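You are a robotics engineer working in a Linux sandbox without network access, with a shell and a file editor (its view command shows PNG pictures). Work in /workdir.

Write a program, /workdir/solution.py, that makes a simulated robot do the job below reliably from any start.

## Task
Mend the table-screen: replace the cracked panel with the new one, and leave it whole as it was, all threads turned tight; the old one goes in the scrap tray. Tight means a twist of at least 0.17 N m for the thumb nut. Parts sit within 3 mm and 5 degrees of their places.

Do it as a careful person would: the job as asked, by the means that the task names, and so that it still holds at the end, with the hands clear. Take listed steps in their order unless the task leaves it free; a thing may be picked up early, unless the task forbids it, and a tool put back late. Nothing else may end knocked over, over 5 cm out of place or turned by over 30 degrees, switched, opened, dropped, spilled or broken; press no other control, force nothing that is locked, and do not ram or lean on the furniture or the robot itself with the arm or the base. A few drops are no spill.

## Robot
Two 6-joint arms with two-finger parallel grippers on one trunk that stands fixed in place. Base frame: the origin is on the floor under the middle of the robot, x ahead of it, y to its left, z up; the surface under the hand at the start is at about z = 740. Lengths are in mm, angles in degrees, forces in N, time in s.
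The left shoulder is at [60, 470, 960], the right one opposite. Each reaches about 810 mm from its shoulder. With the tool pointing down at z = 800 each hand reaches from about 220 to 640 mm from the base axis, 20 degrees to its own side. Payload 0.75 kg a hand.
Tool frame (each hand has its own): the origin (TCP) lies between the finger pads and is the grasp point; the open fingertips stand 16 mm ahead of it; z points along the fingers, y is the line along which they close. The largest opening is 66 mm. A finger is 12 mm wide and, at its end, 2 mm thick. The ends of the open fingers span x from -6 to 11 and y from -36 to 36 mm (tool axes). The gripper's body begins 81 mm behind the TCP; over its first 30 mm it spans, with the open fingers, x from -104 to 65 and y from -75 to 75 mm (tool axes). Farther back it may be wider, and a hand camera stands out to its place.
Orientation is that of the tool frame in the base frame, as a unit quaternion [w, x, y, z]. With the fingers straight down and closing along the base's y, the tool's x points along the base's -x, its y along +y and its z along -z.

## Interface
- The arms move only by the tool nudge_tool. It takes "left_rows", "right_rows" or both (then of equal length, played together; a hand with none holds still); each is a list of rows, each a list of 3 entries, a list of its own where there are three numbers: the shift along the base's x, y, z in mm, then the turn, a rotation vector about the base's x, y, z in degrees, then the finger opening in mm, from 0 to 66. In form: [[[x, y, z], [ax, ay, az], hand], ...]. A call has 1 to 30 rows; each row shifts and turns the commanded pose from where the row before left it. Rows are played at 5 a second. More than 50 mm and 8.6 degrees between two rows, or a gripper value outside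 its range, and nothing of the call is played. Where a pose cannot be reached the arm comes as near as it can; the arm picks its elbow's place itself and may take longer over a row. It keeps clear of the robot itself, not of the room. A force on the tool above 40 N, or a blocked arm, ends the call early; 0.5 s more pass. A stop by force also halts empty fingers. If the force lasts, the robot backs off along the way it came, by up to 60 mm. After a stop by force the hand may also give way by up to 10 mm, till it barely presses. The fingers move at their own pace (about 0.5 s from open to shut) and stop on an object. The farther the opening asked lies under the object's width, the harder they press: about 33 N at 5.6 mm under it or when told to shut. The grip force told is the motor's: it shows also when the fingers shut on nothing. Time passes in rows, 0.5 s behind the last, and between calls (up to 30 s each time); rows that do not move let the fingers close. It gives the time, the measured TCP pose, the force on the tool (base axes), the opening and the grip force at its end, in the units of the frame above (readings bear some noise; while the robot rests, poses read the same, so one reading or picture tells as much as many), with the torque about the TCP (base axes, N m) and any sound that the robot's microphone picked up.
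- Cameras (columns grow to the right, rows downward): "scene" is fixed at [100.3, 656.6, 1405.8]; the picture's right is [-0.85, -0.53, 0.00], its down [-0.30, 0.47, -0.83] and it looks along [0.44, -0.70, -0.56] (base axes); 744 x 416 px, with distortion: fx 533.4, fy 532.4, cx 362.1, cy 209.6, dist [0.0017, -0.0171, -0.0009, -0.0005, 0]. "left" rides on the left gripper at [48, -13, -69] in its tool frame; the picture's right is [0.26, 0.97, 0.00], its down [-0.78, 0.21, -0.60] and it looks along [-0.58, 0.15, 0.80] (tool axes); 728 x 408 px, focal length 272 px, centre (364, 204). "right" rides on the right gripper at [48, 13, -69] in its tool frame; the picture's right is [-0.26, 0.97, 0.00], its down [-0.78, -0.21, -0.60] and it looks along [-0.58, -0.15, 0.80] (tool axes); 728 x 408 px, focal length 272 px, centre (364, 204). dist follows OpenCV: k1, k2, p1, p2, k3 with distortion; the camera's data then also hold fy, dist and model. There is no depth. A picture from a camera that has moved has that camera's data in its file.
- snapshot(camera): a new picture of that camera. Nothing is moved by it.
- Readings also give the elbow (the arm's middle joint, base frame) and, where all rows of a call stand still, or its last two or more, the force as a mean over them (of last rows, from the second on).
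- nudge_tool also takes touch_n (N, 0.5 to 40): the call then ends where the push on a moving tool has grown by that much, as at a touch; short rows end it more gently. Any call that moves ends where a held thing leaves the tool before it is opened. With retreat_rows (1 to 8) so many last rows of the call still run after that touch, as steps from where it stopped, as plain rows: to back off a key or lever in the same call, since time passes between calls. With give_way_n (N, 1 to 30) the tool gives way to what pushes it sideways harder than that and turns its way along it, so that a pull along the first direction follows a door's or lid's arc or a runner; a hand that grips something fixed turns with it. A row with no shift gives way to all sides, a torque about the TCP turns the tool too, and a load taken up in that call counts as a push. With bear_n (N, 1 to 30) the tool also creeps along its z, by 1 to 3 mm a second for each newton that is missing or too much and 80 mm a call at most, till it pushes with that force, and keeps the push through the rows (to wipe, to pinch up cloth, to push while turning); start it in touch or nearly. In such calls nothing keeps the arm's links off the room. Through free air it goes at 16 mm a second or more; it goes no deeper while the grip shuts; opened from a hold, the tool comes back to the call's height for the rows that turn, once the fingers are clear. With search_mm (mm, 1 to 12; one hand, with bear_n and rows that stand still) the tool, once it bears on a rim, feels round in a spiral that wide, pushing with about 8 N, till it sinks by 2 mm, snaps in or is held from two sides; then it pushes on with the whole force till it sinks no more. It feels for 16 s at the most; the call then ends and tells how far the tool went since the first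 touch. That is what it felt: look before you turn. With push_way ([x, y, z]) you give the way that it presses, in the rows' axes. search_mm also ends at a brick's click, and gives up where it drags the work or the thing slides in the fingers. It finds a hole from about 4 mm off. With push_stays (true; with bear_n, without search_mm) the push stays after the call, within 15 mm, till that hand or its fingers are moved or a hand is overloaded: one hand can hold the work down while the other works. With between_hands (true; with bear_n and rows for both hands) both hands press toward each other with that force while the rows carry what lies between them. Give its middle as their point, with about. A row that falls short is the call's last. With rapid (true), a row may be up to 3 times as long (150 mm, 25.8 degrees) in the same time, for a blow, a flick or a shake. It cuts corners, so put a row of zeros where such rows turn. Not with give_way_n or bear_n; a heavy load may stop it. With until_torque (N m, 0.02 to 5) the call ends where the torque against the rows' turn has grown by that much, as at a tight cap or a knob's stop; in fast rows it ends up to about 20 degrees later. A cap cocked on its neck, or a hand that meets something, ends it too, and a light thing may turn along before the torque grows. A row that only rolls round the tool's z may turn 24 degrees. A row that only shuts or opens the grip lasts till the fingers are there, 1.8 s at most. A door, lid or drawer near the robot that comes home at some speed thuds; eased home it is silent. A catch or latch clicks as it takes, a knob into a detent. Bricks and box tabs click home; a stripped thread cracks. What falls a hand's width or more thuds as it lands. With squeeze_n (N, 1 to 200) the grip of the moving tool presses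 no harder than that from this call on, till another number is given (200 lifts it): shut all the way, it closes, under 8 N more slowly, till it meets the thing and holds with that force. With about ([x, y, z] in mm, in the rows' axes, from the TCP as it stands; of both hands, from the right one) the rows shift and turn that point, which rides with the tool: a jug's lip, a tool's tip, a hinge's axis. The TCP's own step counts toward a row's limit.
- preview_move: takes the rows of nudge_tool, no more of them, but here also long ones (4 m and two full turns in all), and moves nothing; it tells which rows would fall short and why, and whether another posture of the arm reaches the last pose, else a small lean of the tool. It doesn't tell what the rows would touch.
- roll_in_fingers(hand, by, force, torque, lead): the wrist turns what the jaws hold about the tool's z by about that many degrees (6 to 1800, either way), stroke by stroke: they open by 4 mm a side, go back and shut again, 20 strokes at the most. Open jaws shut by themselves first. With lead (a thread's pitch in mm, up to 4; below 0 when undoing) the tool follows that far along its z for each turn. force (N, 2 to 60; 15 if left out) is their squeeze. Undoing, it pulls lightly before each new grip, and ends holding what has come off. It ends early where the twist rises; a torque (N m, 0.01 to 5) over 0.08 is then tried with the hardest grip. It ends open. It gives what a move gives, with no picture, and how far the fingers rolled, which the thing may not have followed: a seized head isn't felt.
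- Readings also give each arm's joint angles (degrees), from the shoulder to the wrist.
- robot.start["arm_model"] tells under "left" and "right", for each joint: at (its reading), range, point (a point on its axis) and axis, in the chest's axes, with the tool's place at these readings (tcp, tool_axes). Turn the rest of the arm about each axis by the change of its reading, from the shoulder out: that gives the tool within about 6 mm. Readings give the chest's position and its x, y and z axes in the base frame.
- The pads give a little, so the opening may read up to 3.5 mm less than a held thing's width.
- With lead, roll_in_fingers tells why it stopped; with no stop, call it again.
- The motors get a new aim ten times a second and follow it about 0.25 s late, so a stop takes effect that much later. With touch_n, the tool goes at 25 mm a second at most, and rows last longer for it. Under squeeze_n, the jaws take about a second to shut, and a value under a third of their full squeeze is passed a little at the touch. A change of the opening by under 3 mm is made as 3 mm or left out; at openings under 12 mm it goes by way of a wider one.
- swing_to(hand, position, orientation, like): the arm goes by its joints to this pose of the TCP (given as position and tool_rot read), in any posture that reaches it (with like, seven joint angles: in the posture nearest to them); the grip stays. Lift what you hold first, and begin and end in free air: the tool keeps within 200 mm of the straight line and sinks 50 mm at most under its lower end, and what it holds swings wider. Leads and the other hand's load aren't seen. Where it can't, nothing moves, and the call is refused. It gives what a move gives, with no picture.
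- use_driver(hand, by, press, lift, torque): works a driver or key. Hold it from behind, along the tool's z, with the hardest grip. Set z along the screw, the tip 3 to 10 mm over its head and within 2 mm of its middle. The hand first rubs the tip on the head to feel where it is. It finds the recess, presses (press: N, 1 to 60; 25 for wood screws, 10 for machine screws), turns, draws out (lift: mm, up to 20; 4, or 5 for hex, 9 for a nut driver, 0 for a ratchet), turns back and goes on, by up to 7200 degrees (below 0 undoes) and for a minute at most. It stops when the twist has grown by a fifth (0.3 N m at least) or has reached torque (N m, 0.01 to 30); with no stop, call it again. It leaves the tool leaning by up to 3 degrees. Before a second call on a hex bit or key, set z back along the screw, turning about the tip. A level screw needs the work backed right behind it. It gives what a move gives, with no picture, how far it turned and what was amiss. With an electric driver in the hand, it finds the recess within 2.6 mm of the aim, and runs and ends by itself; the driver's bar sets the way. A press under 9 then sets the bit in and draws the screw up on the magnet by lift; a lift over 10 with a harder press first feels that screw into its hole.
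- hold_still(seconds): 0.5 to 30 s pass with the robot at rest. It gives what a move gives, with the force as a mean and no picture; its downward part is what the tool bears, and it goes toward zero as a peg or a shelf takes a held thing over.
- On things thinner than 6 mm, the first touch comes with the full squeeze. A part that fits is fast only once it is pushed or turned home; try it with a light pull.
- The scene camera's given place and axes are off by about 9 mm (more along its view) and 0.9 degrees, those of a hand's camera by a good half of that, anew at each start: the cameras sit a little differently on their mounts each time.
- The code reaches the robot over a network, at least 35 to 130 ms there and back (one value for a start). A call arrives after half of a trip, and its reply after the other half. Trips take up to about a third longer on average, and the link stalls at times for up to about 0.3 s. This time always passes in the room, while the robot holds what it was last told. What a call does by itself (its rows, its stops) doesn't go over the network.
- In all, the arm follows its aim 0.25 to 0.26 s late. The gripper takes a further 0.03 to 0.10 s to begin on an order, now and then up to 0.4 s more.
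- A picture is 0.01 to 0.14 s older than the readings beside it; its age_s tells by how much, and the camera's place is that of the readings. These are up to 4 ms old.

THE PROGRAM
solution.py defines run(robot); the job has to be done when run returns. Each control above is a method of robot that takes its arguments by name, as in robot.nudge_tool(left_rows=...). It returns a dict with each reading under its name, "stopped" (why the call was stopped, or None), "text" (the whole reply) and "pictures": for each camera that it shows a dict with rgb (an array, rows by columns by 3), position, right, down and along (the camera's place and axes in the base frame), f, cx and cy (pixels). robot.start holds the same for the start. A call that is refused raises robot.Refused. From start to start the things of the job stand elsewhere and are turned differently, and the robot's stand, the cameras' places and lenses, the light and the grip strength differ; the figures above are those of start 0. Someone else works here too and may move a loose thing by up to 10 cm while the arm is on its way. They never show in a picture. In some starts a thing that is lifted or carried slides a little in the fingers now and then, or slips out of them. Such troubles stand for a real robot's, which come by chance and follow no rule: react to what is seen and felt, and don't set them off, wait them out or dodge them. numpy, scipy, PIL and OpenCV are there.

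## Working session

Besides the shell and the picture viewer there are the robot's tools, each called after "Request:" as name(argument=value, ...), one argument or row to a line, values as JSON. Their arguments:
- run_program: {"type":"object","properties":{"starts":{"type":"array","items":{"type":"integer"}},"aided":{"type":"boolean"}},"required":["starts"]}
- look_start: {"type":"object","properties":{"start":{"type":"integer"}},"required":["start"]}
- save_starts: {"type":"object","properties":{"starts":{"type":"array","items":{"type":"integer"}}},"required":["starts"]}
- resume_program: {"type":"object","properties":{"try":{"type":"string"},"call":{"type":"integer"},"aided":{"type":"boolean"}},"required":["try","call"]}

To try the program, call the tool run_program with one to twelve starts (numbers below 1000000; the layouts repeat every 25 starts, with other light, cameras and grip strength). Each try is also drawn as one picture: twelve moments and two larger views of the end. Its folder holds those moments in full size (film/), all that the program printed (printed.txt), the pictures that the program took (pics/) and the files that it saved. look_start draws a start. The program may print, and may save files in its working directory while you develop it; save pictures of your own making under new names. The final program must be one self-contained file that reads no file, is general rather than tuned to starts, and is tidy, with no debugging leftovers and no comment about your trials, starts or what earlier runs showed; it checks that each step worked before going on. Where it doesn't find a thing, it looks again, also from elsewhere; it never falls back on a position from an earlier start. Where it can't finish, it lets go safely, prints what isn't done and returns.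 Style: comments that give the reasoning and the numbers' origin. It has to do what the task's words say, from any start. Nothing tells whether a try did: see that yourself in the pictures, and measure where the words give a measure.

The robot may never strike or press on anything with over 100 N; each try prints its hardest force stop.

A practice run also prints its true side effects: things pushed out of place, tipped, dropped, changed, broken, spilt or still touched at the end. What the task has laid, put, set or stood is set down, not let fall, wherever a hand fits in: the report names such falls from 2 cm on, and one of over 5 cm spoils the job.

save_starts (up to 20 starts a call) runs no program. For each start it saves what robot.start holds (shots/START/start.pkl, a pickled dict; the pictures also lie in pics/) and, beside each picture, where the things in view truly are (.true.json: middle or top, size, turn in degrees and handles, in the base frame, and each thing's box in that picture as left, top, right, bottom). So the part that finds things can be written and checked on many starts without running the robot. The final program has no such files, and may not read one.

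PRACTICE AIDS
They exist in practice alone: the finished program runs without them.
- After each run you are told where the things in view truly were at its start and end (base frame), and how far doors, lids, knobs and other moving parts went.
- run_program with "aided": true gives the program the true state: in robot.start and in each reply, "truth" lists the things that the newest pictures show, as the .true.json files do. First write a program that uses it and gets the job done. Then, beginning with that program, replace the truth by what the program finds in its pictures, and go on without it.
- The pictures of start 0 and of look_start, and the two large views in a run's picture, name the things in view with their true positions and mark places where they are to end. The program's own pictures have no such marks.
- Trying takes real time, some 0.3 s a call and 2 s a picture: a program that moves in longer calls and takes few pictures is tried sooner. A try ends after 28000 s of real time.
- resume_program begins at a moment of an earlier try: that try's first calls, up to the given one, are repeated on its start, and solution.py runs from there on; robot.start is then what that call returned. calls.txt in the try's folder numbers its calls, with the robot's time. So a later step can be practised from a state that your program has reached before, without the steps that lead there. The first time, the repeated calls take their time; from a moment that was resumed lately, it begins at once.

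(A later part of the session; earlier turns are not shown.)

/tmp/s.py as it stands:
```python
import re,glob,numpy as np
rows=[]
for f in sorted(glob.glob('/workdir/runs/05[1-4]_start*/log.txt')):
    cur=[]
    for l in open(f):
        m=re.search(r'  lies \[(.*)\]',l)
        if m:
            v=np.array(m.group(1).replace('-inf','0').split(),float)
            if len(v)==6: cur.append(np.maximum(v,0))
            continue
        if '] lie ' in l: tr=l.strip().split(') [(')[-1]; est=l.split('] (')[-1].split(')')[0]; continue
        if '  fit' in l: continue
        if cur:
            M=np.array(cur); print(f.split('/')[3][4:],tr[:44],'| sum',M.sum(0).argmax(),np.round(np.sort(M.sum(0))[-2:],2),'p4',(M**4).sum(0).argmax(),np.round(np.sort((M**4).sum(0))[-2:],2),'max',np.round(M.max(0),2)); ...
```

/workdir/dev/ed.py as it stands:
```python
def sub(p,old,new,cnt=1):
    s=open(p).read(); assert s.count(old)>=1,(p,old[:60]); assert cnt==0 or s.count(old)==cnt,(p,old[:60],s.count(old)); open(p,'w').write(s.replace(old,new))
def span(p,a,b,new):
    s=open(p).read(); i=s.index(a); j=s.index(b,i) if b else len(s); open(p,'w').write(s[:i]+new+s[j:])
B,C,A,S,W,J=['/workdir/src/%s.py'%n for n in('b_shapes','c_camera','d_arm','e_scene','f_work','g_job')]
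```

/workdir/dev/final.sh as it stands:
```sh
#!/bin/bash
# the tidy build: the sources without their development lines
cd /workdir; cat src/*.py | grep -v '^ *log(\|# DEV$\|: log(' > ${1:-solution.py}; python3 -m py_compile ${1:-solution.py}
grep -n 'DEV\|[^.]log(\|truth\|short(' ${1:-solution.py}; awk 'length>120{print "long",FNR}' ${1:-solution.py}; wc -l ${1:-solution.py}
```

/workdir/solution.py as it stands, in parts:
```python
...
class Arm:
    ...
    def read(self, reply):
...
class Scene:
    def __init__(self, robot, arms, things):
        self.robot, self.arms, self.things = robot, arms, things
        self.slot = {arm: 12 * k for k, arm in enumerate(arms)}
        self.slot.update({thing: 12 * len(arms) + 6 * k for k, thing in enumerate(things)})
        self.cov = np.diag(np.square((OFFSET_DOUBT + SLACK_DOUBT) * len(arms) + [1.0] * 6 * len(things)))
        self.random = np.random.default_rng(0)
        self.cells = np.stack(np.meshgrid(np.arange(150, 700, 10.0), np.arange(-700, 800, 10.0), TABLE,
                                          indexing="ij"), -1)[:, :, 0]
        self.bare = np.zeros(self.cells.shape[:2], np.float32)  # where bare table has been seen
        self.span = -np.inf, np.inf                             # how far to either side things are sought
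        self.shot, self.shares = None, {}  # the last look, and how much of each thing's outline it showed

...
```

```bash
cd /workdir; grep -v CHECKP runs/059_start402/log.txt | cut -c1-200
```

```text
[282 718s] STEP set_in right
[283 722s] TEST DROP rail+ 0.78 (331.8,48.9,916.6|-0.0 0.3 1.3)
[285 724s] TROUBLE test drop
[285 724s] STEP recover
[292 737s]   fit l 0.96 screen:0.97/69 new:0.95/54 s1.7 screen(403.8,52.4,739.2|0.1 0.1 1.7)
[294 742s]   fit l 1.00 rail:1.00/65 s0.3 rail(331.1,49.3,739.9|0.0 0.0 1.3)
[294 742s] STEP fetch rail
[296 746s]   fit l 0.99 rail:0.99/73 s0.3 rail(331.1,49.1,739.8|-0.0 0.0 1.3)
[298 752s]   lies [0.99 0.65 0.59 0.86 0.48 0.68]
[298 752s]   fit l 0.99 rail:0.99/77 s0.2 rail(331.5,48.8,739.8|-0.0 0.0 1.1)
[298 752s] lie 0 [0.18 0.21 0.54 0.95] [1 5 3 0] (331.5,48.8,739.8|-0.0 0.0 1.1) []
[300 762s]   lies [0.95 0.56 0.45 0.85 0.48 0.48]
[300 762s]   fit l 0.95 rail:0.95/62 s0.5 rail(330.7,48.3,739.7|-0.0 0.0 1.3)
[300 762s] lie 0 [0.27 0.28 1.07 1.76] [5 1 3 0] (330.7,48.3,739.7|-0.0 0.0 1.3) []
[302 769s]   lies [0.98 0.54 0.57 0.78 0.44 0.56]
[302 769s]   fit l 0.98 rail:0.98/102 s0.3 rail(331.3,49.0,739.7|-0.0 0.0 1.3)
[302 769s] lie 0 [0.36 0.36 1.43 2.7 ] [5 1 3 0] (331.3,49.0,739.7|-0.0 0.0 1.3) []
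[302 769s] rescue left 11.0 (331.3,49.0,739.7|-0.0 0.0 1.3) (329.3,45.4,772.0|121.2 124.0 9.7)
[305 780s]   fit l 0.74 rail:0.74/69 s1.2 rail(331.6,48.3,739.5|-0.0 -0.0 1.5)
[307 784s]   fit l 0.84 rail:0.84/78 s0.4 rail(331.5,48.4,739.5|-0.0 -0.0 1.4)
[311 792s] STEP park left
[311 792s] park at (260.0,-60.0,739.9|0.0 0.0 0.0)
[317 810s] touch at (260.8,-62.7,739.4|-0.4 -0.3 -0.0)
[321 814s]   fit l 0.89 rail:0.89/79 s1.4 rail(260.1,-61.1,740.1|-0.0 0.0 -0.9)
[321 814s] STEP fetch rail
[324 824s]   fit r 0.98 rail:0.98/82 s0.7 rail(260.1,-63.0,740.1|-0.0 0.0 -0.9)
[327 834s]   fit r 1.00 rail:1.00/89 s0.9 rail(260.5,-63.5,739.9|0.0 0.0 -0.7)
[331 844s] STEP set_in right
[335 854s]   fit l 0.94 rail:0.96/45 screen:0.96/77 new:0.87/42 s1.6 rail(3.1,0.1,17.6|116.6 117.1 20.8) screen(404.9,52.2,739.5|0.1 -0.0 1.1)
[337 862s]   fit l 0.99 rail:1.00/31 screen:1.00/66 new:0.96/20 s1.5 rail(2.9,0.4,17.5|115.9 117.2 20.5) screen(405.0,52.0,739.3|-0.0 -0.0 1.0)
[340 867s]   fit l 0.99 rail:1.00/38 screen:0.98/74 new:0.98/32 s1.8 rail(3.0,0.3,18.1|116.0 116.8 19.7) screen(405.3,51.8,739.2|-0.1 0.0 1.0)
[340 867s] seen [ 0.07 -0.82  0.32 -1.3   0.53 37.72] [37.8  37.63]
[343 872s]   fit l 0.99 rail:1.00/37 screen:1.00/71 new:0.98/31 s1.4 rail(3.4,0.3,18.0|115.8 116.4 19.1) screen(405.5,51.8,739.0|-0.1 0.0 1.0)
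[343 872s] seen [-0.42 -0.3  -0.1  -0.79 -0.59 24.  ] [23.41 24.59]
[349 882s]   fit l 0.93 rail:0.83/33 screen:0.97/66 new:1.00/14 s1.8 rail(3.6,0.3,18.8|115.6 116.1 19.9) screen(405.9,51.8,738.8|-0.2 -0.0 1.0)
[349 882s] seen [-0.88  0.49  0.21 -1.45 -0.28 15.07] [13.84 16.31]
[352 886s]   fit l 0.96 rail:0.87/36 screen:1.00/67 new:1.00/14 s1.2 rail(3.6,0.3,19.3|115.9 116.5 20.0) screen(405.9,52.2,738.7|-0.2 -0.1 1.0)
[352 886s] seen [ 0.43  0.43  0.01 -0.1   0.39 12.64] [13.23 12.04]
[354 889s]   fit l 0.98 rail:0.94/33 screen:1.00/64 new:1.00/14 s2.1 rail(4.2,-0.1,19.6|116.1 115.5 18.1) screen(406.2,51.7,738.4|-0.2 -0.1 1.0)
[354 889s] seen [ 0.28 -1.45  0.46 -1.65  1.28 12.42] [12.8  12.04]
[356 893s]   fit l 1.00 rail:1.00/28 screen:1.00/59 new:1.00/14 s1.6 rail(3.7,-0.0,19.1|116.4 116.3 20.0) screen(406.2,51.9,738.4|-0.2 -0.1 1.0)
[356 893s] seen [ 0.3   1.35  0.36 -0.59  1.29  2.24] [2.67 1.81]
[358 896s]   fit l 1.00 rail:1.00/27 screen:1.00/58 new:1.00/14 s1.0 rail(3.4,0.1,19.1|116.3 116.4 21.5) screen(406.4,52.0,738.3|-0.2 -0.1 0.9)
[358 896s] seen [ 0.31  0.19  0.45 -0.06  1.88  1.87] [2.31 1.44]
[360 899s]   fit l 1.00 rail:1.00/27 screen:1.00/57 new:1.00/14 s1.7 rail(3.0,0.2,19.3|116.0 115.9 23.6) screen(407.4,53.2,738.2|-0.2 -0.1 0.9)
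[360 899s] seen [ 0.36 -0.07  0.56  0.15  2.42  1.74] [2.24 1.24]
[364 905s]   fit l 0.98 screen:0.97/59 rail:0.99/41 new:1.00/14 s1.4 screen(407.4,53.0,738.1|-0.2 -0.1 0.9)
[364 905s] free [ 0.06  0.06 -0.06  0.36  0.52  0.9 ]
[364 905s] STEP fetch_nut left thumb nut
[367 918s]   fit l 1.00 nutL:1.00/18 s0.4 nutL(290.5,139.0,739.9|0.0 0.0 179.8)
[367 918s] grip left 44 (290.5,139.0,758.9|127.3 -127.3 -0.0) off 1.2074182697257333e-06
[370 926s]   fit l 0.97 nutL:0.97/33 s0.4 nutL(289.9,138.7,739.9|-0.0 -0.0 179.8)
[372 930s]   fit l 0.93 nutL:0.93/36 s1.2 nutL(290.0,139.0,739.6|-0.0 -0.0 179.6)
[376 937s] EST screen(407.3,53.0,738.1|-0.2 -0.1 0.9) nutR(299.2,-9.3,740.0|0.0 -0.0 -179.9) tray(430.6,-146.5,739.8|-0.0 0.1 0.9)
```

```bash
cd /workdir && python3 - <<'E'
exec(open('/workdir/dev/ed.py').read())
sub(S,"""        self.span = -np.inf, np.inf                             # how far to either side things are sought
""","""        self.span = -np.inf, np.inf  # how far to either side things are sought
""")
E
: > dev/drops.txt; : > dev/stop.txt; dev/final.sh && cp solution.py dev/final_060.py && rm -rf dev/src_060 && cp -r src dev/src_060; sed -n 1,60p solution.py
```

```text
2522 solution.py
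"""Mend the table-screen: nuts off, rail off, cracked panel out, new panel in, rail on, nuts tight.

The arms' readings are off by several degrees, while the panel has about 1 mm of play in its
grooves. So everything is steered by the hand cameras: the outlines of the known shapes are fitted
to each picture, and one Kalman filter turns the fits into the poses of the things and the errors
of the arms. Each step is chosen from where the parts are, so after a slip, or when someone has
moved a part, the program looks again and goes on from there.
"""
from contextlib import contextmanager, suppress
from functools import lru_cache
from itertools import product

import cv2
import numpy as np
from scipy.ndimage import map_coordinates
from scipy.spatial.transform import Rotation

# Lengths are in mm and angles in degrees. A pose is a 4 x 4 matrix. A twist is a small change
# of pose: three turns, then three shifts.
RAD = np.pi / 180
UP = np.array([0.0, 0.0, 1.0])
DOWN = np.diag([-1.0, 1.0, -1.0])  # fingers straight down, closing along the base's y
inv = np.linalg.inv
norm = np.linalg.norm


class Trouble(Exception):
    """A step that did not work; the text says what was seen or felt."""


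def turn(vector):
    return Rotation.from_rotvec(vector, degrees=True).as_matrix()


def turn_of(matrix):
    return Rotation.from_matrix(matrix).as_rotvec(degrees=True)


def pose(place=(0, 0, 0), axes=None):
    out = np.eye(4)
    out[:3, 3] = place
    if axes is not None:
        out[:3, :3] = axes
    return out


def upright(x, y, z, yaw):
    return pose((x, y, z), turn(UP * yaw))


def yaw_of(frame):
    """The turn about the vertical, told by the y axis, which stays level when a thing rolls over."""
    return np.degrees(np.arctan2(-frame[0, 1], frame[1, 1]))


def tilt_of(frame):
    return np.degrees(np.arccos(min(1.0, abs(frame[2, 2]))))


def shifted(frame, by):
```

Request:
run_program(
  starts=[412,413,414,415,416,417,418,419,420,421,422,423],
)

```text
start 412: the program ran to its end; ended at 1240 s after 611 calls; force stops 0; side effects: none; picture: runs/060_start412/film.png
truly, at the start (base frame, mm): new panel middle [343.0, 140.0, 807.0], turned -7.0 degrees; crest rail middle [440.0, -55.0, 894.0], turned -90.0 degrees; thumb nut middle [440.0, 33.0, 899.0], turned -90.0 degrees; thumb nut middle [440.0, -143.0, 899.0], turned -90.0 degrees; cracked panel middle [440.0, -55.0, 819.0], turned -90.0 degrees; scrap tray top [398.0, -291.0, 744.0], turned -91.0 degrees; slotted holder middle [343.0, 140.0, 755.0], turned -7.0 degrees; scrap tray middle [398.0, -291.0, 755.0], turned -91.0 degrees; table screen stand middle [440.0, -55.0, 822.0], turned -90.0 degrees; table screen leaflet middle [617.0, 27.0, 873.0], turned -89.0 degrees; red t-shirt middle [383.0, 450.0, 770.0], its own corners (two of the hem, then the upper outer ends) [[306.0, 471.0, 742.0], [372.0, 421.0, 745.0], [371.0, 364.0, 741.0], [328.0, 539.0, 741.0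]], the middle of its top edge [482.0, 425.0, 749.0], 18% lying open
truly, at the end (base frame, mm): new panel middle [433.0, -51.0, 819.0], turned -88.0 degrees; crest rail middle [433.0, -52.0, 894.0], turned 92.0 degrees; thumb nut middle [430.0, 36.0, 899.0], turned 139.0 degrees; thumb nut middle [436.0, -140.0, 899.0], turned 173.0 degrees; cracked panel middle [400.0, -269.0, 747.0], turned -1.0 degrees; scrap tray top [398.0, -291.0, 744.0], turned -91.0 degrees; red t-shirt middle [383.0, 450.0, 770.0], its own corners (two of the hem, then the upper outer ends) [[306.0, 471.0, 742.0], [372.0, 421.0, 745.0], [371.0, 364.0, 741.0], [328.0, 539.0, 741.0]], the middle of its top edge [482.0, 425.0, 749.0], 18% lying open; scrap tray middle [398.0, -291.0, 755.0], turned -91.0 degrees; slotted holder middle [343.0, 140.0, 755.0], turned -7.0 degrees
The screen is mended.

start 413: the program ran to its end; ended at 1239 s after 628 calls; force stops 0; side effects: none; picture: runs/060_start413/film.png
truly, at the start (base frame, mm): new panel middle [353.0, 156.0, 807.0], turned -16.0 degrees; crest rail middle [440.0, -55.0, 894.0], turned -90.0 degrees; thumb nut middle [440.0, 33.0, 899.0], turned -90.0 degrees; thumb nut middle [440.0, -143.0, 899.0], turned -90.0 degrees; cracked panel middle [440.0, -55.0, 819.0], turned -90.0 degrees; scrap tray top [417.0, -283.0, 744.0], turned -82.0 degrees; table screen stand middle [440.0, -55.0, 822.0], turned -90.0 degrees; scrap tray middle [417.0, -283.0, 755.0], turned -82.0 degrees; slotted holder middle [353.0, 156.0, 755.0], turned -16.0 degrees; table screen leaflet middle [612.0, 88.0, 873.0], turned -87.0 degrees
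truly, at the end (base frame, mm): new panel middle [439.0, -55.0, 819.0], turned -89.0 degrees; crest rail middle [439.0, -56.0, 894.0], turned -89.0 degrees; thumb nut middle [438.0, 32.0, 899.0], turned 165.0 degrees; thumb nut middle [440.0, -144.0, 899.0], turned 157.0 degrees; cracked panel middle [413.0, -260.0, 747.0], turned 8.0 degrees; scrap tray top [417.0, -282.0, 744.0], turned -82.0 degrees; red t-shirt middle [383.0, 450.0, 770.0], its own corners (two of the hem, then the upper outer ends) [[306.0, 471.0, 742.0], [372.0, 421.0, 745.0], [371.0, 364.0, 741.0], [328.0, 539.0, 741.0]], the middle of its top edge [482.0, 425.0, 749.0], 18% lying open; scrap tray middle [417.0, -282.0, 755.0], turned -82.0 degrees; slotted holder middle [353.0, 156.0, 755.0], turned -16.0 degrees
The screen is mended.

start 414: the program ran to its end; ended at 1236 s after 629 calls; force stops 0; side effects: none; picture: runs/060_start414/film.png
truly, at the start (base frame, mm): new panel middle [378.0, 265.0, 807.0], turned -12.0 degrees; crest rail middle [440.0, 95.0, 894.0], turned -90.0 degrees; thumb nut middle [440.0, 183.0, 899.0], turned -90.0 degrees; thumb nut middle [440.0, 7.0, 899.0], turned -90.0 degrees; cracked panel middle [440.0, 95.0, 819.0], turned -90.0 degrees; scrap tray top [404.0, -144.0, 744.0], turned -88.0 degrees; slotted holder middle [378.0, 265.0, 755.0], turned -12.0 degrees; table screen stand middle [440.0, 95.0, 822.0], turned -90.0 degrees; table screen leaflet middle [621.0, 192.0, 873.0], turned -84.0 degrees; scrap tray middle [404.0, -144.0, 755.0], turned -88.0 degrees
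truly, at the end (base frame, mm): new panel middle [441.0, 101.0, 819.0], turned -90.0 degrees; crest rail middle [441.0, 99.0, 894.0], turned 90.0 degrees; thumb nut middle [441.0, 188.0, 899.0], turned 40.0 degrees; thumb nut middle [441.0, 12.0, 899.0], turned 65.0 degrees; cracked panel middle [405.0, -125.0, 747.0], turned 2.0 degrees; scrap tray top [404.0, -147.0, 744.0], turned -88.0 degrees; slotted holder middle [378.0, 265.0, 755.0], turned -12.0 degrees; scrap tray middle [404.0, -147.0, 755.0], turned -88.0 degrees; table screen stand middle [441.0, 100.0, 822.0], turned -90.0 degrees
The screen is mended.

start 415: the program ran to its end; ended at 1163 s after 578 calls; force stops 0; side effects: none; picture: runs/060_start415/film.png
truly, at the start (base frame, mm): new panel middle [364.0, 183.0, 807.0], turned 7.0 degrees; crest rail middle [440.0, -5.0, 894.0], turned -90.0 degrees; thumb nut middle [440.0, 83.0, 899.0], turned -90.0 degrees; thumb nut middle [440.0, -93.0, 899.0], turned -90.0 degrees; cracked panel middle [440.0, -5.0, 819.0], turned -90.0 degrees; scrap tray top [369.0, -227.0, 744.0], turned -92.0 degrees; scrap tray middle [369.0, -227.0, 755.0], turned -92.0 degrees; table screen stand middle [440.0, -5.0, 822.0], turned -90.0 degrees; slotted holder middle [364.0, 183.0, 755.0], turned 7.0 degrees; table screen leaflet middle [633.0, 71.0, 873.0], turned -95.0 degrees
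truly, at the end (base frame, mm): new panel middle [439.0, -6.0, 819.0], turned -90.0 degrees; crest rail middle [439.0, -6.0, 894.0], turned -89.0 degrees; thumb nut middle [438.0, 82.0, 899.0], turned 145.0 degrees; thumb nut middle [440.0, -94.0, 899.0], turned -36.0 degrees; cracked panel middle [370.0, -250.0, 747.0], turned 178.0 degrees; scrap tray top [369.0, -227.0, 744.0], turned -92.0 degrees; scrap tray middle [369.0, -227.0, 755.0], turned -92.0 degrees; red t-shirt middle [383.0, 500.0, 770.0], its own corners (two of the hem, then the upper outer ends) [[306.0, 521.0, 742.0], [372.0, 471.0, 745.0], [371.0, 414.0, 741.0], [328.0, 589.0, 741.0]], the middle of its top edge [482.0, 475.0, 749.0], 18% lying open; slotted holder middle [364.0, 183.0, 755.0], turned 7.0 degrees
The screen is mended.

start 416: the program ran to its end; ended at 1191 s after 578 calls; force stops 0; side effects: none; picture: runs/060_start416/film.png
truly, at the start (base frame, mm): new panel middle [374.0, 177.0, 807.0], turned -30.0 degrees; crest rail middle [440.0, -5.0, 894.0], turned -90.0 degrees; thumb nut middle [440.0, 83.0, 899.0], turned -90.0 degrees; thumb nut middle [440.0, -93.0, 899.0], turned -90.0 degrees; cracked panel middle [440.0, -5.0, 819.0], turned -90.0 degrees; scrap tray top [462.0, -238.0, 744.0], turned -82.0 degrees; slotted holder middle [374.0, 177.0, 755.0], turned -30.0 degrees; table screen stand middle [440.0, -5.0, 822.0], turned -90.0 degrees; scrap tray middle [462.0, -238.0, 755.0], turned -82.0 degrees; table screen leaflet middle [620.0, 100.0, 873.0], turned -87.0 degrees
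truly, at the end (base frame, mm): new panel middle [441.0, -7.0, 819.0], turned -88.0 degrees; crest rail middle [441.0, -6.0, 894.0], turned -88.0 degrees; thumb nut middle [438.0, 82.0, 899.0], turned 142.0 degrees; cracked panel middle [463.0, -216.0, 747.0], turned -172.0 degrees; scrap tray top [462.0, -238.0, 744.0], turned -82.0 degrees; slotted holder middle [374.0, 177.0, 755.0], turned -30.0 degrees; scrap tray middle [462.0, -238.0, 755.0], turned -82.0 degrees
The screen is mended.

start 417: the program ran to its end; ended at 1295 s after 629 calls; force stops 0; side effects: none; picture: runs/060_start417/film.png
truly, at the start (base frame, mm): new panel middle [414.0, 284.0, 807.0], turned 26.0 degrees; crest rail middle [490.0, 95.0, 894.0], turned -90.0 degrees; thumb nut middle [490.0, 183.0, 899.0], turned -90.0 degrees; thumb nut middle [490.0, 7.0, 899.0], turned -90.0 degrees; cracked panel middle [490.0, 95.0, 819.0], turned -90.0 degrees; scrap tray top [452.0, -145.0, 744.0], turned -92.0 degrees; scrap tray middle [452.0, -145.0, 755.0], turned -92.0 degrees; table screen stand middle [490.0, 95.0, 822.0], turned -90.0 degrees; slotted holder middle [414.0, 284.0, 755.0], turned 26.0 degrees
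truly, at the end (base frame, mm): new panel middle [486.0, 100.0, 819.0], turned -88.0 degrees; crest rail middle [487.0, 100.0, 894.0], turned -89.0 degrees; thumb nut middle [484.0, 188.0, 899.0], turned 146.0 degrees; thumb nut middle [488.0, 12.0, 899.0], turned 153.0 degrees; cracked panel middle [455.0, -126.0, 747.0], turned -1.0 degrees; slotted holder middle [414.0, 284.0, 755.0], turned 26.0 degrees; scrap tray middle [452.0, -148.0, 755.0], turned -91.0 degrees
The screen is mended.

start 418: the program ran to its end; ended at 1252 s after 642 calls; force stops 0; side effects: none; picture: runs/060_start418/film.png
truly, at the start (base frame, mm): new panel middle [413.0, 290.0, 807.0], turned 30.0 degrees; crest rail middle [440.0, 95.0, 894.0], turned -90.0 degrees; thumb nut middle [440.0, 183.0, 899.0], turned -90.0 degrees; thumb nut middle [440.0, 7.0, 899.0], turned -90.0 degrees; cracked panel middle [440.0, 95.0, 819.0], turned -90.0 degrees; scrap tray top [400.0, -133.0, 744.0], turned -95.0 degrees; scrap tray middle [400.0, -133.0, 755.0], turned -95.0 degrees; slotted holder middle [413.0, 290.0, 755.0], turned 30.0 degrees; table screen stand middle [440.0, 95.0, 822.0], turned -90.0 degrees; table screen leaflet middle [604.0, 237.0, 873.0], turned -90.0 degrees
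truly, at the end (base frame, mm): new panel middle [438.0, 95.0, 819.0], turned -88.0 degrees; crest rail middle [438.0, 95.0, 894.0], turned -89.0 degrees; thumb nut middle [436.0, 183.0, 899.0], turned -139.0 degrees; thumb nut middle [440.0, 8.0, 899.0], turned 68.0 degrees; cracked panel middle [398.0, -110.0, 747.0], turned -5.0 degrees; scrap tray top [400.0, -133.0, 744.0], turned -95.0 degrees; slotted holder middle [413.0, 291.0, 755.0], turned 29.0 degrees; scrap tray middle [400.0, -133.0, 755.0], turned -95.0 degrees; red t-shirt middle [383.0, 600.0, 770.0], its own corners (two of the hem, then the upper outer ends) [[306.0, 621.0, 742.0], [372.0, 571.0, 745.0], [371.0, 514.0, 741.0], [328.0, 689.0, 741.0]], the middle of its top edge [482.0, 575.0, 749.0], 18% lying open; table screen stand middle [438.0, 95.0, 822.0], turned -88.0 degrees
The screen is mended.

start 419: the program ran to its end; ended at 1334 s after 685 calls; force stops 0; side effects: none; picture: runs/060_start419/film.png
truly, at the start (base frame, mm): new panel middle [384.0, 290.0, 807.0], turned -20.0 degrees; crest rail middle [440.0, 95.0, 894.0], turned -90.0 degrees; thumb nut middle [440.0, 183.0, 899.0], turned -90.0 degrees; thumb nut middle [440.0, 7.0, 899.0], turned -90.0 degrees; cracked panel middle [440.0, 95.0, 819.0], turned -90.0 degrees; scrap tray top [440.0, -129.0, 744.0], turned -89.0 degrees; scrap tray middle [440.0, -129.0, 755.0], turned -89.0 degrees; table screen stand middle [440.0, 95.0, 822.0], turned -90.0 degrees; slotted holder middle [384.0, 290.0, 755.0], turned -20.0 degrees; table screen leaflet middle [638.0, 199.0, 873.0], turned -91.0 degrees
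truly, at the end (base frame, mm): new panel middle [438.0, 93.0, 819.0], turned -89.0 degrees; crest rail middle [437.0, 94.0, 894.0], turned -89.0 degrees; thumb nut middle [436.0, 182.0, 899.0], turned 73.0 degrees; thumb nut middle [439.0, 6.0, 899.0], turned 87.0 degrees; cracked panel middle [441.0, -107.0, 747.0], turned -179.0 degrees; scrap tray top [440.0, -129.0, 744.0], turned -89.0 degrees; slotted holder middle [384.0, 290.0, 755.0], turned -20.0 degrees; table screen stand middle [437.0, 94.0, 822.0], turned -89.0 degrees; scrap tray middle [440.0, -129.0, 755.0], turned -89.0 degrees
The screen is mended.

start 420: the program ran to its end; ended at 1102 s after 529 calls; force stops 0; side effects: none; picture: runs/060_start420/film.png
truly, at the start (base frame, mm): new panel middle [429.0, 172.0, 807.0], turned 15.0 degrees; crest rail middle [440.0, -5.0, 894.0], turned -90.0 degrees; thumb nut middle [440.0, 83.0, 899.0], turned -90.0 degrees; thumb nut middle [440.0, -93.0, 899.0], turned -90.0 degrees; cracked panel middle [440.0, -5.0, 819.0], turned -90.0 degrees; scrap tray top [437.0, -230.0, 744.0], turned -88.0 degrees; slotted holder middle [429.0, 172.0, 755.0], turned 15.0 degrees; table screen stand middle [440.0, -5.0, 822.0], turned -90.0 degrees; scrap tray middle [437.0, -230.0, 755.0], turned -88.0 degrees; table screen leaflet middle [634.0, 106.0, 873.0], turned -93.0 degrees; red t-shirt middle [383.0, 500.0, 770.0], its own corners (two of the hem, then the upper outer ends) [[306.0, 521.0, 742.0], [372.0, 471.0, 745.0], [371.0, 414.0, 741.0], [328.0, 589.0, 741.0]], the middle of its top edge [482.0, 475.0, 749.0], 18% lying open
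truly, at the end (base frame, mm): new panel middle [438.0, -12.0, 819.0], turned -91.0 degrees; crest rail middle [438.0, -11.0, 894.0], turned 89.0 degrees; thumb nut middle [440.0, 77.0, 899.0], turned 135.0 degrees; thumb nut middle [436.0, -99.0, 899.0], turned -37.0 degrees; cracked panel middle [431.0, -207.0, 747.0], turned 2.0 degrees; scrap tray top [437.0, -230.0, 744.0], turned -88.0 degrees; red t-shirt middle [383.0, 500.0, 770.0], its own corners (two of the hem, then the upper outer ends) [[306.0, 521.0, 742.0], [372.0, 471.0, 745.0], [371.0, 414.0, 741.0], [328.0, 589.0, 741.0]], the middle of its top edge [482.0, 475.0, 749.0], 18% lying open; scrap tray middle [437.0, -230.0, 755.0], turned -88.0 degrees; slotted holder middle [429.0, 172.0, 755.0], turned 15.0 degrees
The screen is mended.

start 421: the program ran to its end; ended at 1263 s after 657 calls; force stops 0; side effects: none; picture: runs/060_start421/film.png
truly, at the start (base frame, mm): new panel middle [448.0, 322.0, 807.0], turned -33.0 degrees; crest rail middle [490.0, 95.0, 894.0], turned -90.0 degrees; thumb nut middle [490.0, 183.0, 899.0], turned -90.0 degrees; thumb nut middle [490.0, 7.0, 899.0], turned -90.0 degrees; cracked panel middle [490.0, 95.0, 819.0], turned -90.0 degrees; scrap tray top [492.0, -119.0, 744.0], turned -91.0 degrees; slotted holder middle [448.0, 322.0, 755.0], turned -33.0 degrees; table screen stand middle [490.0, 95.0, 822.0], turned -90.0 degrees; scrap tray middle [492.0, -119.0, 755.0], turned -91.0 degrees; table screen leaflet middle [687.0, 214.0, 873.0], turned -90.0 degrees
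truly, at the end (base frame, mm): new panel middle [488.0, 99.0, 819.0], turned -89.0 degrees; crest rail middle [488.0, 99.0, 894.0], turned -89.0 degrees; thumb nut middle [487.0, 188.0, 899.0], turned -95.0 degrees; thumb nut middle [490.0, 12.0, 899.0], turned 22.0 degrees; cracked panel middle [499.0, -97.0, 747.0], turned 179.0 degrees; slotted holder middle [448.0, 322.0, 755.0], turned -33.0 degrees
The screen is mended.

start 422: the program ran to its end; ended at 1141 s after 536 calls; force stops 0; side effects: none; picture: runs/060_start422/film.png
truly, at the start (base frame, mm): new panel middle [372.0, 261.0, 807.0], turned -18.0 degrees; crest rail middle [440.0, 45.0, 894.0], turned -90.0 degrees; thumb nut middle [440.0, 133.0, 899.0], turned -90.0 degrees; thumb nut middle [440.0, -43.0, 899.0], turned -90.0 degrees; cracked panel middle [440.0, 45.0, 819.0], turned -90.0 degrees; scrap tray top [402.0, -182.0, 744.0], turned -92.0 degrees; slotted holder middle [372.0, 261.0, 755.0], turned -18.0 degrees; table screen stand middle [440.0, 45.0, 822.0], turned -90.0 degrees; table screen leaflet middle [644.0, 154.0, 873.0], turned -96.0 degrees; scrap tray middle [402.0, -182.0, 755.0], turned -92.0 degrees
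truly, at the end (base frame, mm): new panel middle [428.0, 34.0, 819.0], turned -90.0 degrees; crest rail middle [427.0, 32.0, 894.0], turned -90.0 degrees; thumb nut middle [427.0, 121.0, 899.0], turned 35.0 degrees; thumb nut middle [428.0, -55.0, 899.0], turned 77.0 degrees; cracked panel middle [402.0, -159.0, 747.0], turned -2.0 degrees; scrap tray top [402.0, -181.0, 744.0], turned -92.0 degrees; slotted holder middle [372.0, 261.0, 755.0], turned -18.0 degrees; scrap tray middle [402.0, -181.0, 755.0], turned -92.0 degrees; red t-shirt middle [383.0, 550.0, 770.0], its own corners (two of the hem, then the upper outer ends) [[306.0, 571.0, 742.0], [372.0, 521.0, 745.0], [371.0, 464.0, 741.0], [328.0, 639.0, 741.0]], the middle of its top edge [481.0, 525.0, 749.0], 18% lying open
The screen is mended.

start 423: the program ran to its end; ended at 1302 s after 623 calls; force stops 0; side effects: none; picture: runs/060_start423/film.png
truly, at the start (base frame, mm): new panel middle [340.0, 124.0, 807.0], turned -15.0 degrees; crest rail middle [440.0, -55.0, 894.0], turned -90.0 degrees; thumb nut middle [440.0, 33.0, 899.0], turned -90.0 degrees; thumb nut middle [440.0, -143.0, 899.0], turned -90.0 degrees; cracked panel middle [440.0, -55.0, 819.0], turned -90.0 degrees; scrap tray top [461.0, -286.0, 744.0], turned -94.0 degrees; slotted holder middle [340.0, 124.0, 755.0], turned -15.0 degrees; table screen stand middle [440.0, -55.0, 822.0], turned -90.0 degrees; scrap tray middle [461.0, -286.0, 755.0], turned -94.0 degrees; table screen leaflet middle [638.0, 52.0, 873.0], turned -90.0 degrees
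truly, at the end (base frame, mm): new panel middle [435.0, -51.0, 819.0], turned -90.0 degrees; crest rail middle [435.0, -52.0, 894.0], turned -90.0 degrees; thumb nut middle [435.0, 36.0, 899.0], turned 170.0 degrees; thumb nut middle [436.0, -140.0, 899.0], turned 80.0 degrees; cracked panel middle [471.0, -263.0, 747.0], turned 176.0 degrees; scrap tray top [462.0, -285.0, 744.0], turned -94.0 degrees; red t-shirt middle [383.0, 450.0, 770.0], its own corners (two of the hem, then the upper outer ends) [[306.0, 471.0, 742.0], [372.0, 421.0, 745.0], [371.0, 364.0, 741.0], [328.0, 539.0, 741.0]], the middle of its top edge [482.0, 425.0, 749.0], 18% lying open; slotted holder middle [340.0, 125.0, 755.0], turned -15.0 degrees; scrap tray middle [462.0, -285.0, 755.0], turned -94.0 degrees
The screen is mended.
```

View /workdir/runs/060_start416/film.png

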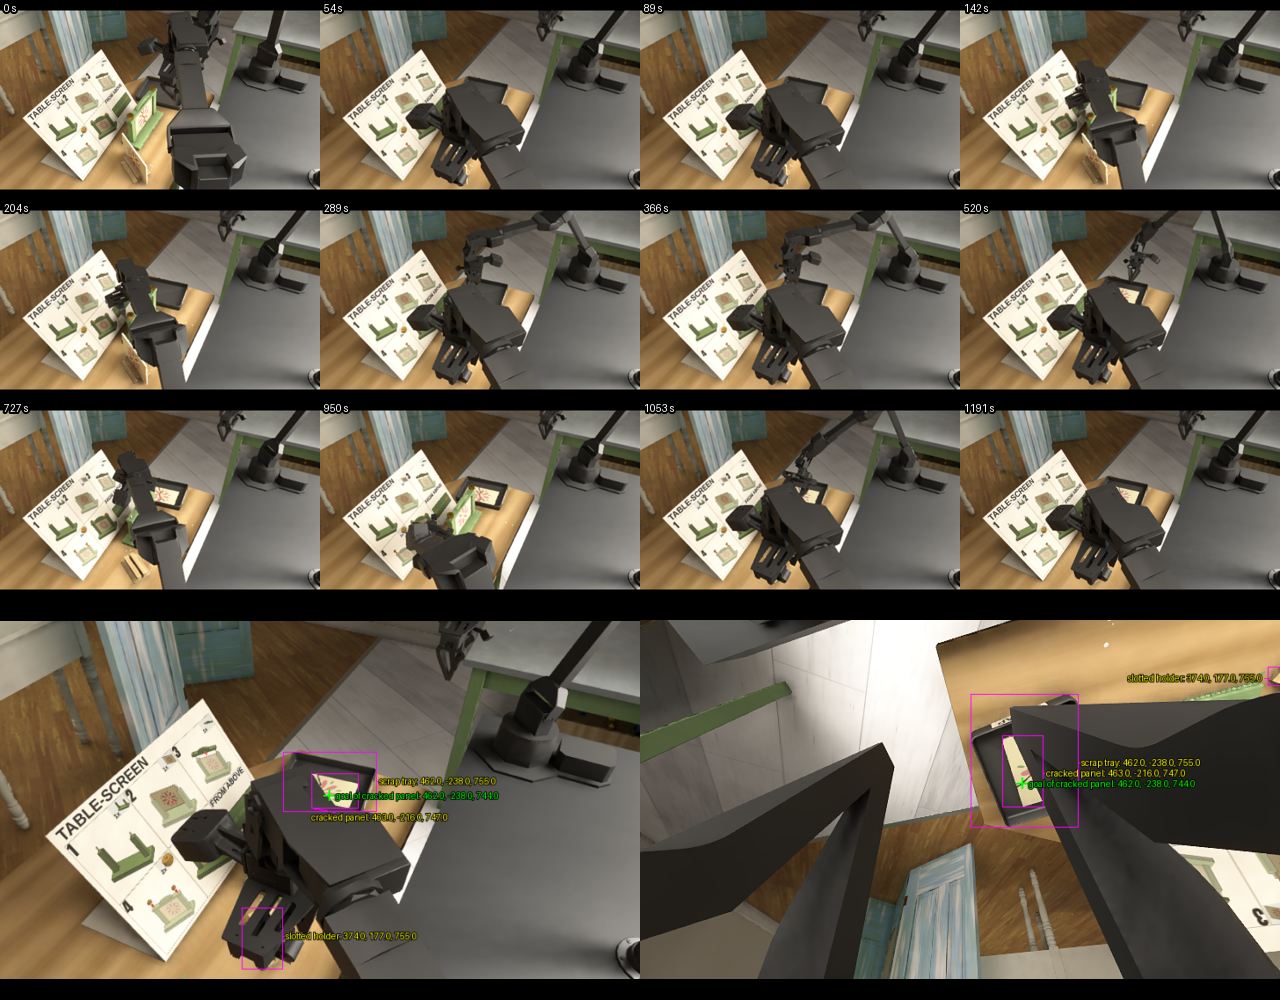

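```bash
cd /workdir; for s in 412 413 414 416; do ls runs/060_start$s/pics/*.png | tail -40 | xargs -n1 basename | tr '\n' ' '; echo; done; cat runs/060_start4*/printed.txt | sort | uniq -c
```

```text
368_left.png 372_left.png 378_left.png 383_left.png 390_left.png 399_left.png 404_left.png 409_right.png 412_right.png 414_right.png 421_right.png 423_right.png 426_right.png 432_right.png 437_right.png 445_right.png 452_right.png 457_right.png 463_right.png 470_left.png 473_left.png 479_right.png 483_right.png 488_right.png 522_right.png 548_right.png 554_left.png 557_right.png 560_right.png 566_left.png 571_left.png 577_left.png 611_left.png 636_left.png 641_right.png 645_right.png 648_right.png 654_right.png 656_right.png 661_right.png 
380_left.png 382_left.png 385_left.png 391_left.png 397_left.png 405_left.png 411_left.png 419_right.png 422_right.png 424_right.png 430_right.png 432_right.png 435_right.png 440_right.png 446_right.png 451_right.png 459_right.png 464_right.png 471_left.png 474_left.png 481_right.png 487_right.png 492_right.png 528_right.png 557_right.png 563_left.png 566_right.png 569_right.png 576_left.png 582_left.png 588_left.png 596_left.png 626_left.png 656_left.png 661_right.png 664_right.png 667_right.png 672_right.png 674_right.png 679_right.png 
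363_left.png 369_left.png 371_left.png 374_left.png 381_left.png 386_left.png 393_left.png 399_left.png 404_right.png 407_right.png 409_right.png 415_right.png 417_right.png 420_right.png 427_right.png 432_right.png 437_right.png 445_right.png 453_right.png 456_right.png 463_left.png 467_left.png 473_left.png 505_left.png 537_left.png 563_left.png 568_right.png 571_left.png 574_left.png 581_right.png 587_right.png 593_right.png 600_right.png 631_right.png 658_right.png 663_left.png 666_right.png 670_right.png 674_right.png 679_right.png 
340_right.png 344_right.png 348_left.png 351_left.png 353_left.png 358_left.png 360_left.png 364_left.png 369_left.png 374_left.png 379_left.png 387_left.png 392_right.png 395_right.png 397_right.png 403_right.png 405_right.png 408_right.png 414_right.png 419_right.png 425_right.png 432_right.png 439_right.png 447_left.png 451_left.png 460_right.png 464_right.png 469_right.png 477_right.png 504_right.png 509_left.png 512_right.png 515_right.png 522_left.png 527_left.png 535_left.png 568_left.png 600_left.png 624_left.png 629_right.png 
     12 The screen is mended.
```

```bash
cd /workdir && python3 - <<'E'
import cv2,numpy as np
fs=['416/pics/504_right','416/pics/629_right','412/pics/641_right','413/pics/661_right']
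ims=[cv2.imread(f'runs/060_start{f}.png') for f in fs]
for im,f in zip(ims,fs): cv2.putText(im,f,(4,400),0,.6,(0,255,255),1)
cv2.imwrite('/tmp/g.png',np.vstack([np.hstack(ims[i:i+2]) for i in range(0,len(ims),2)]))
E
```

```text
(no output)
```

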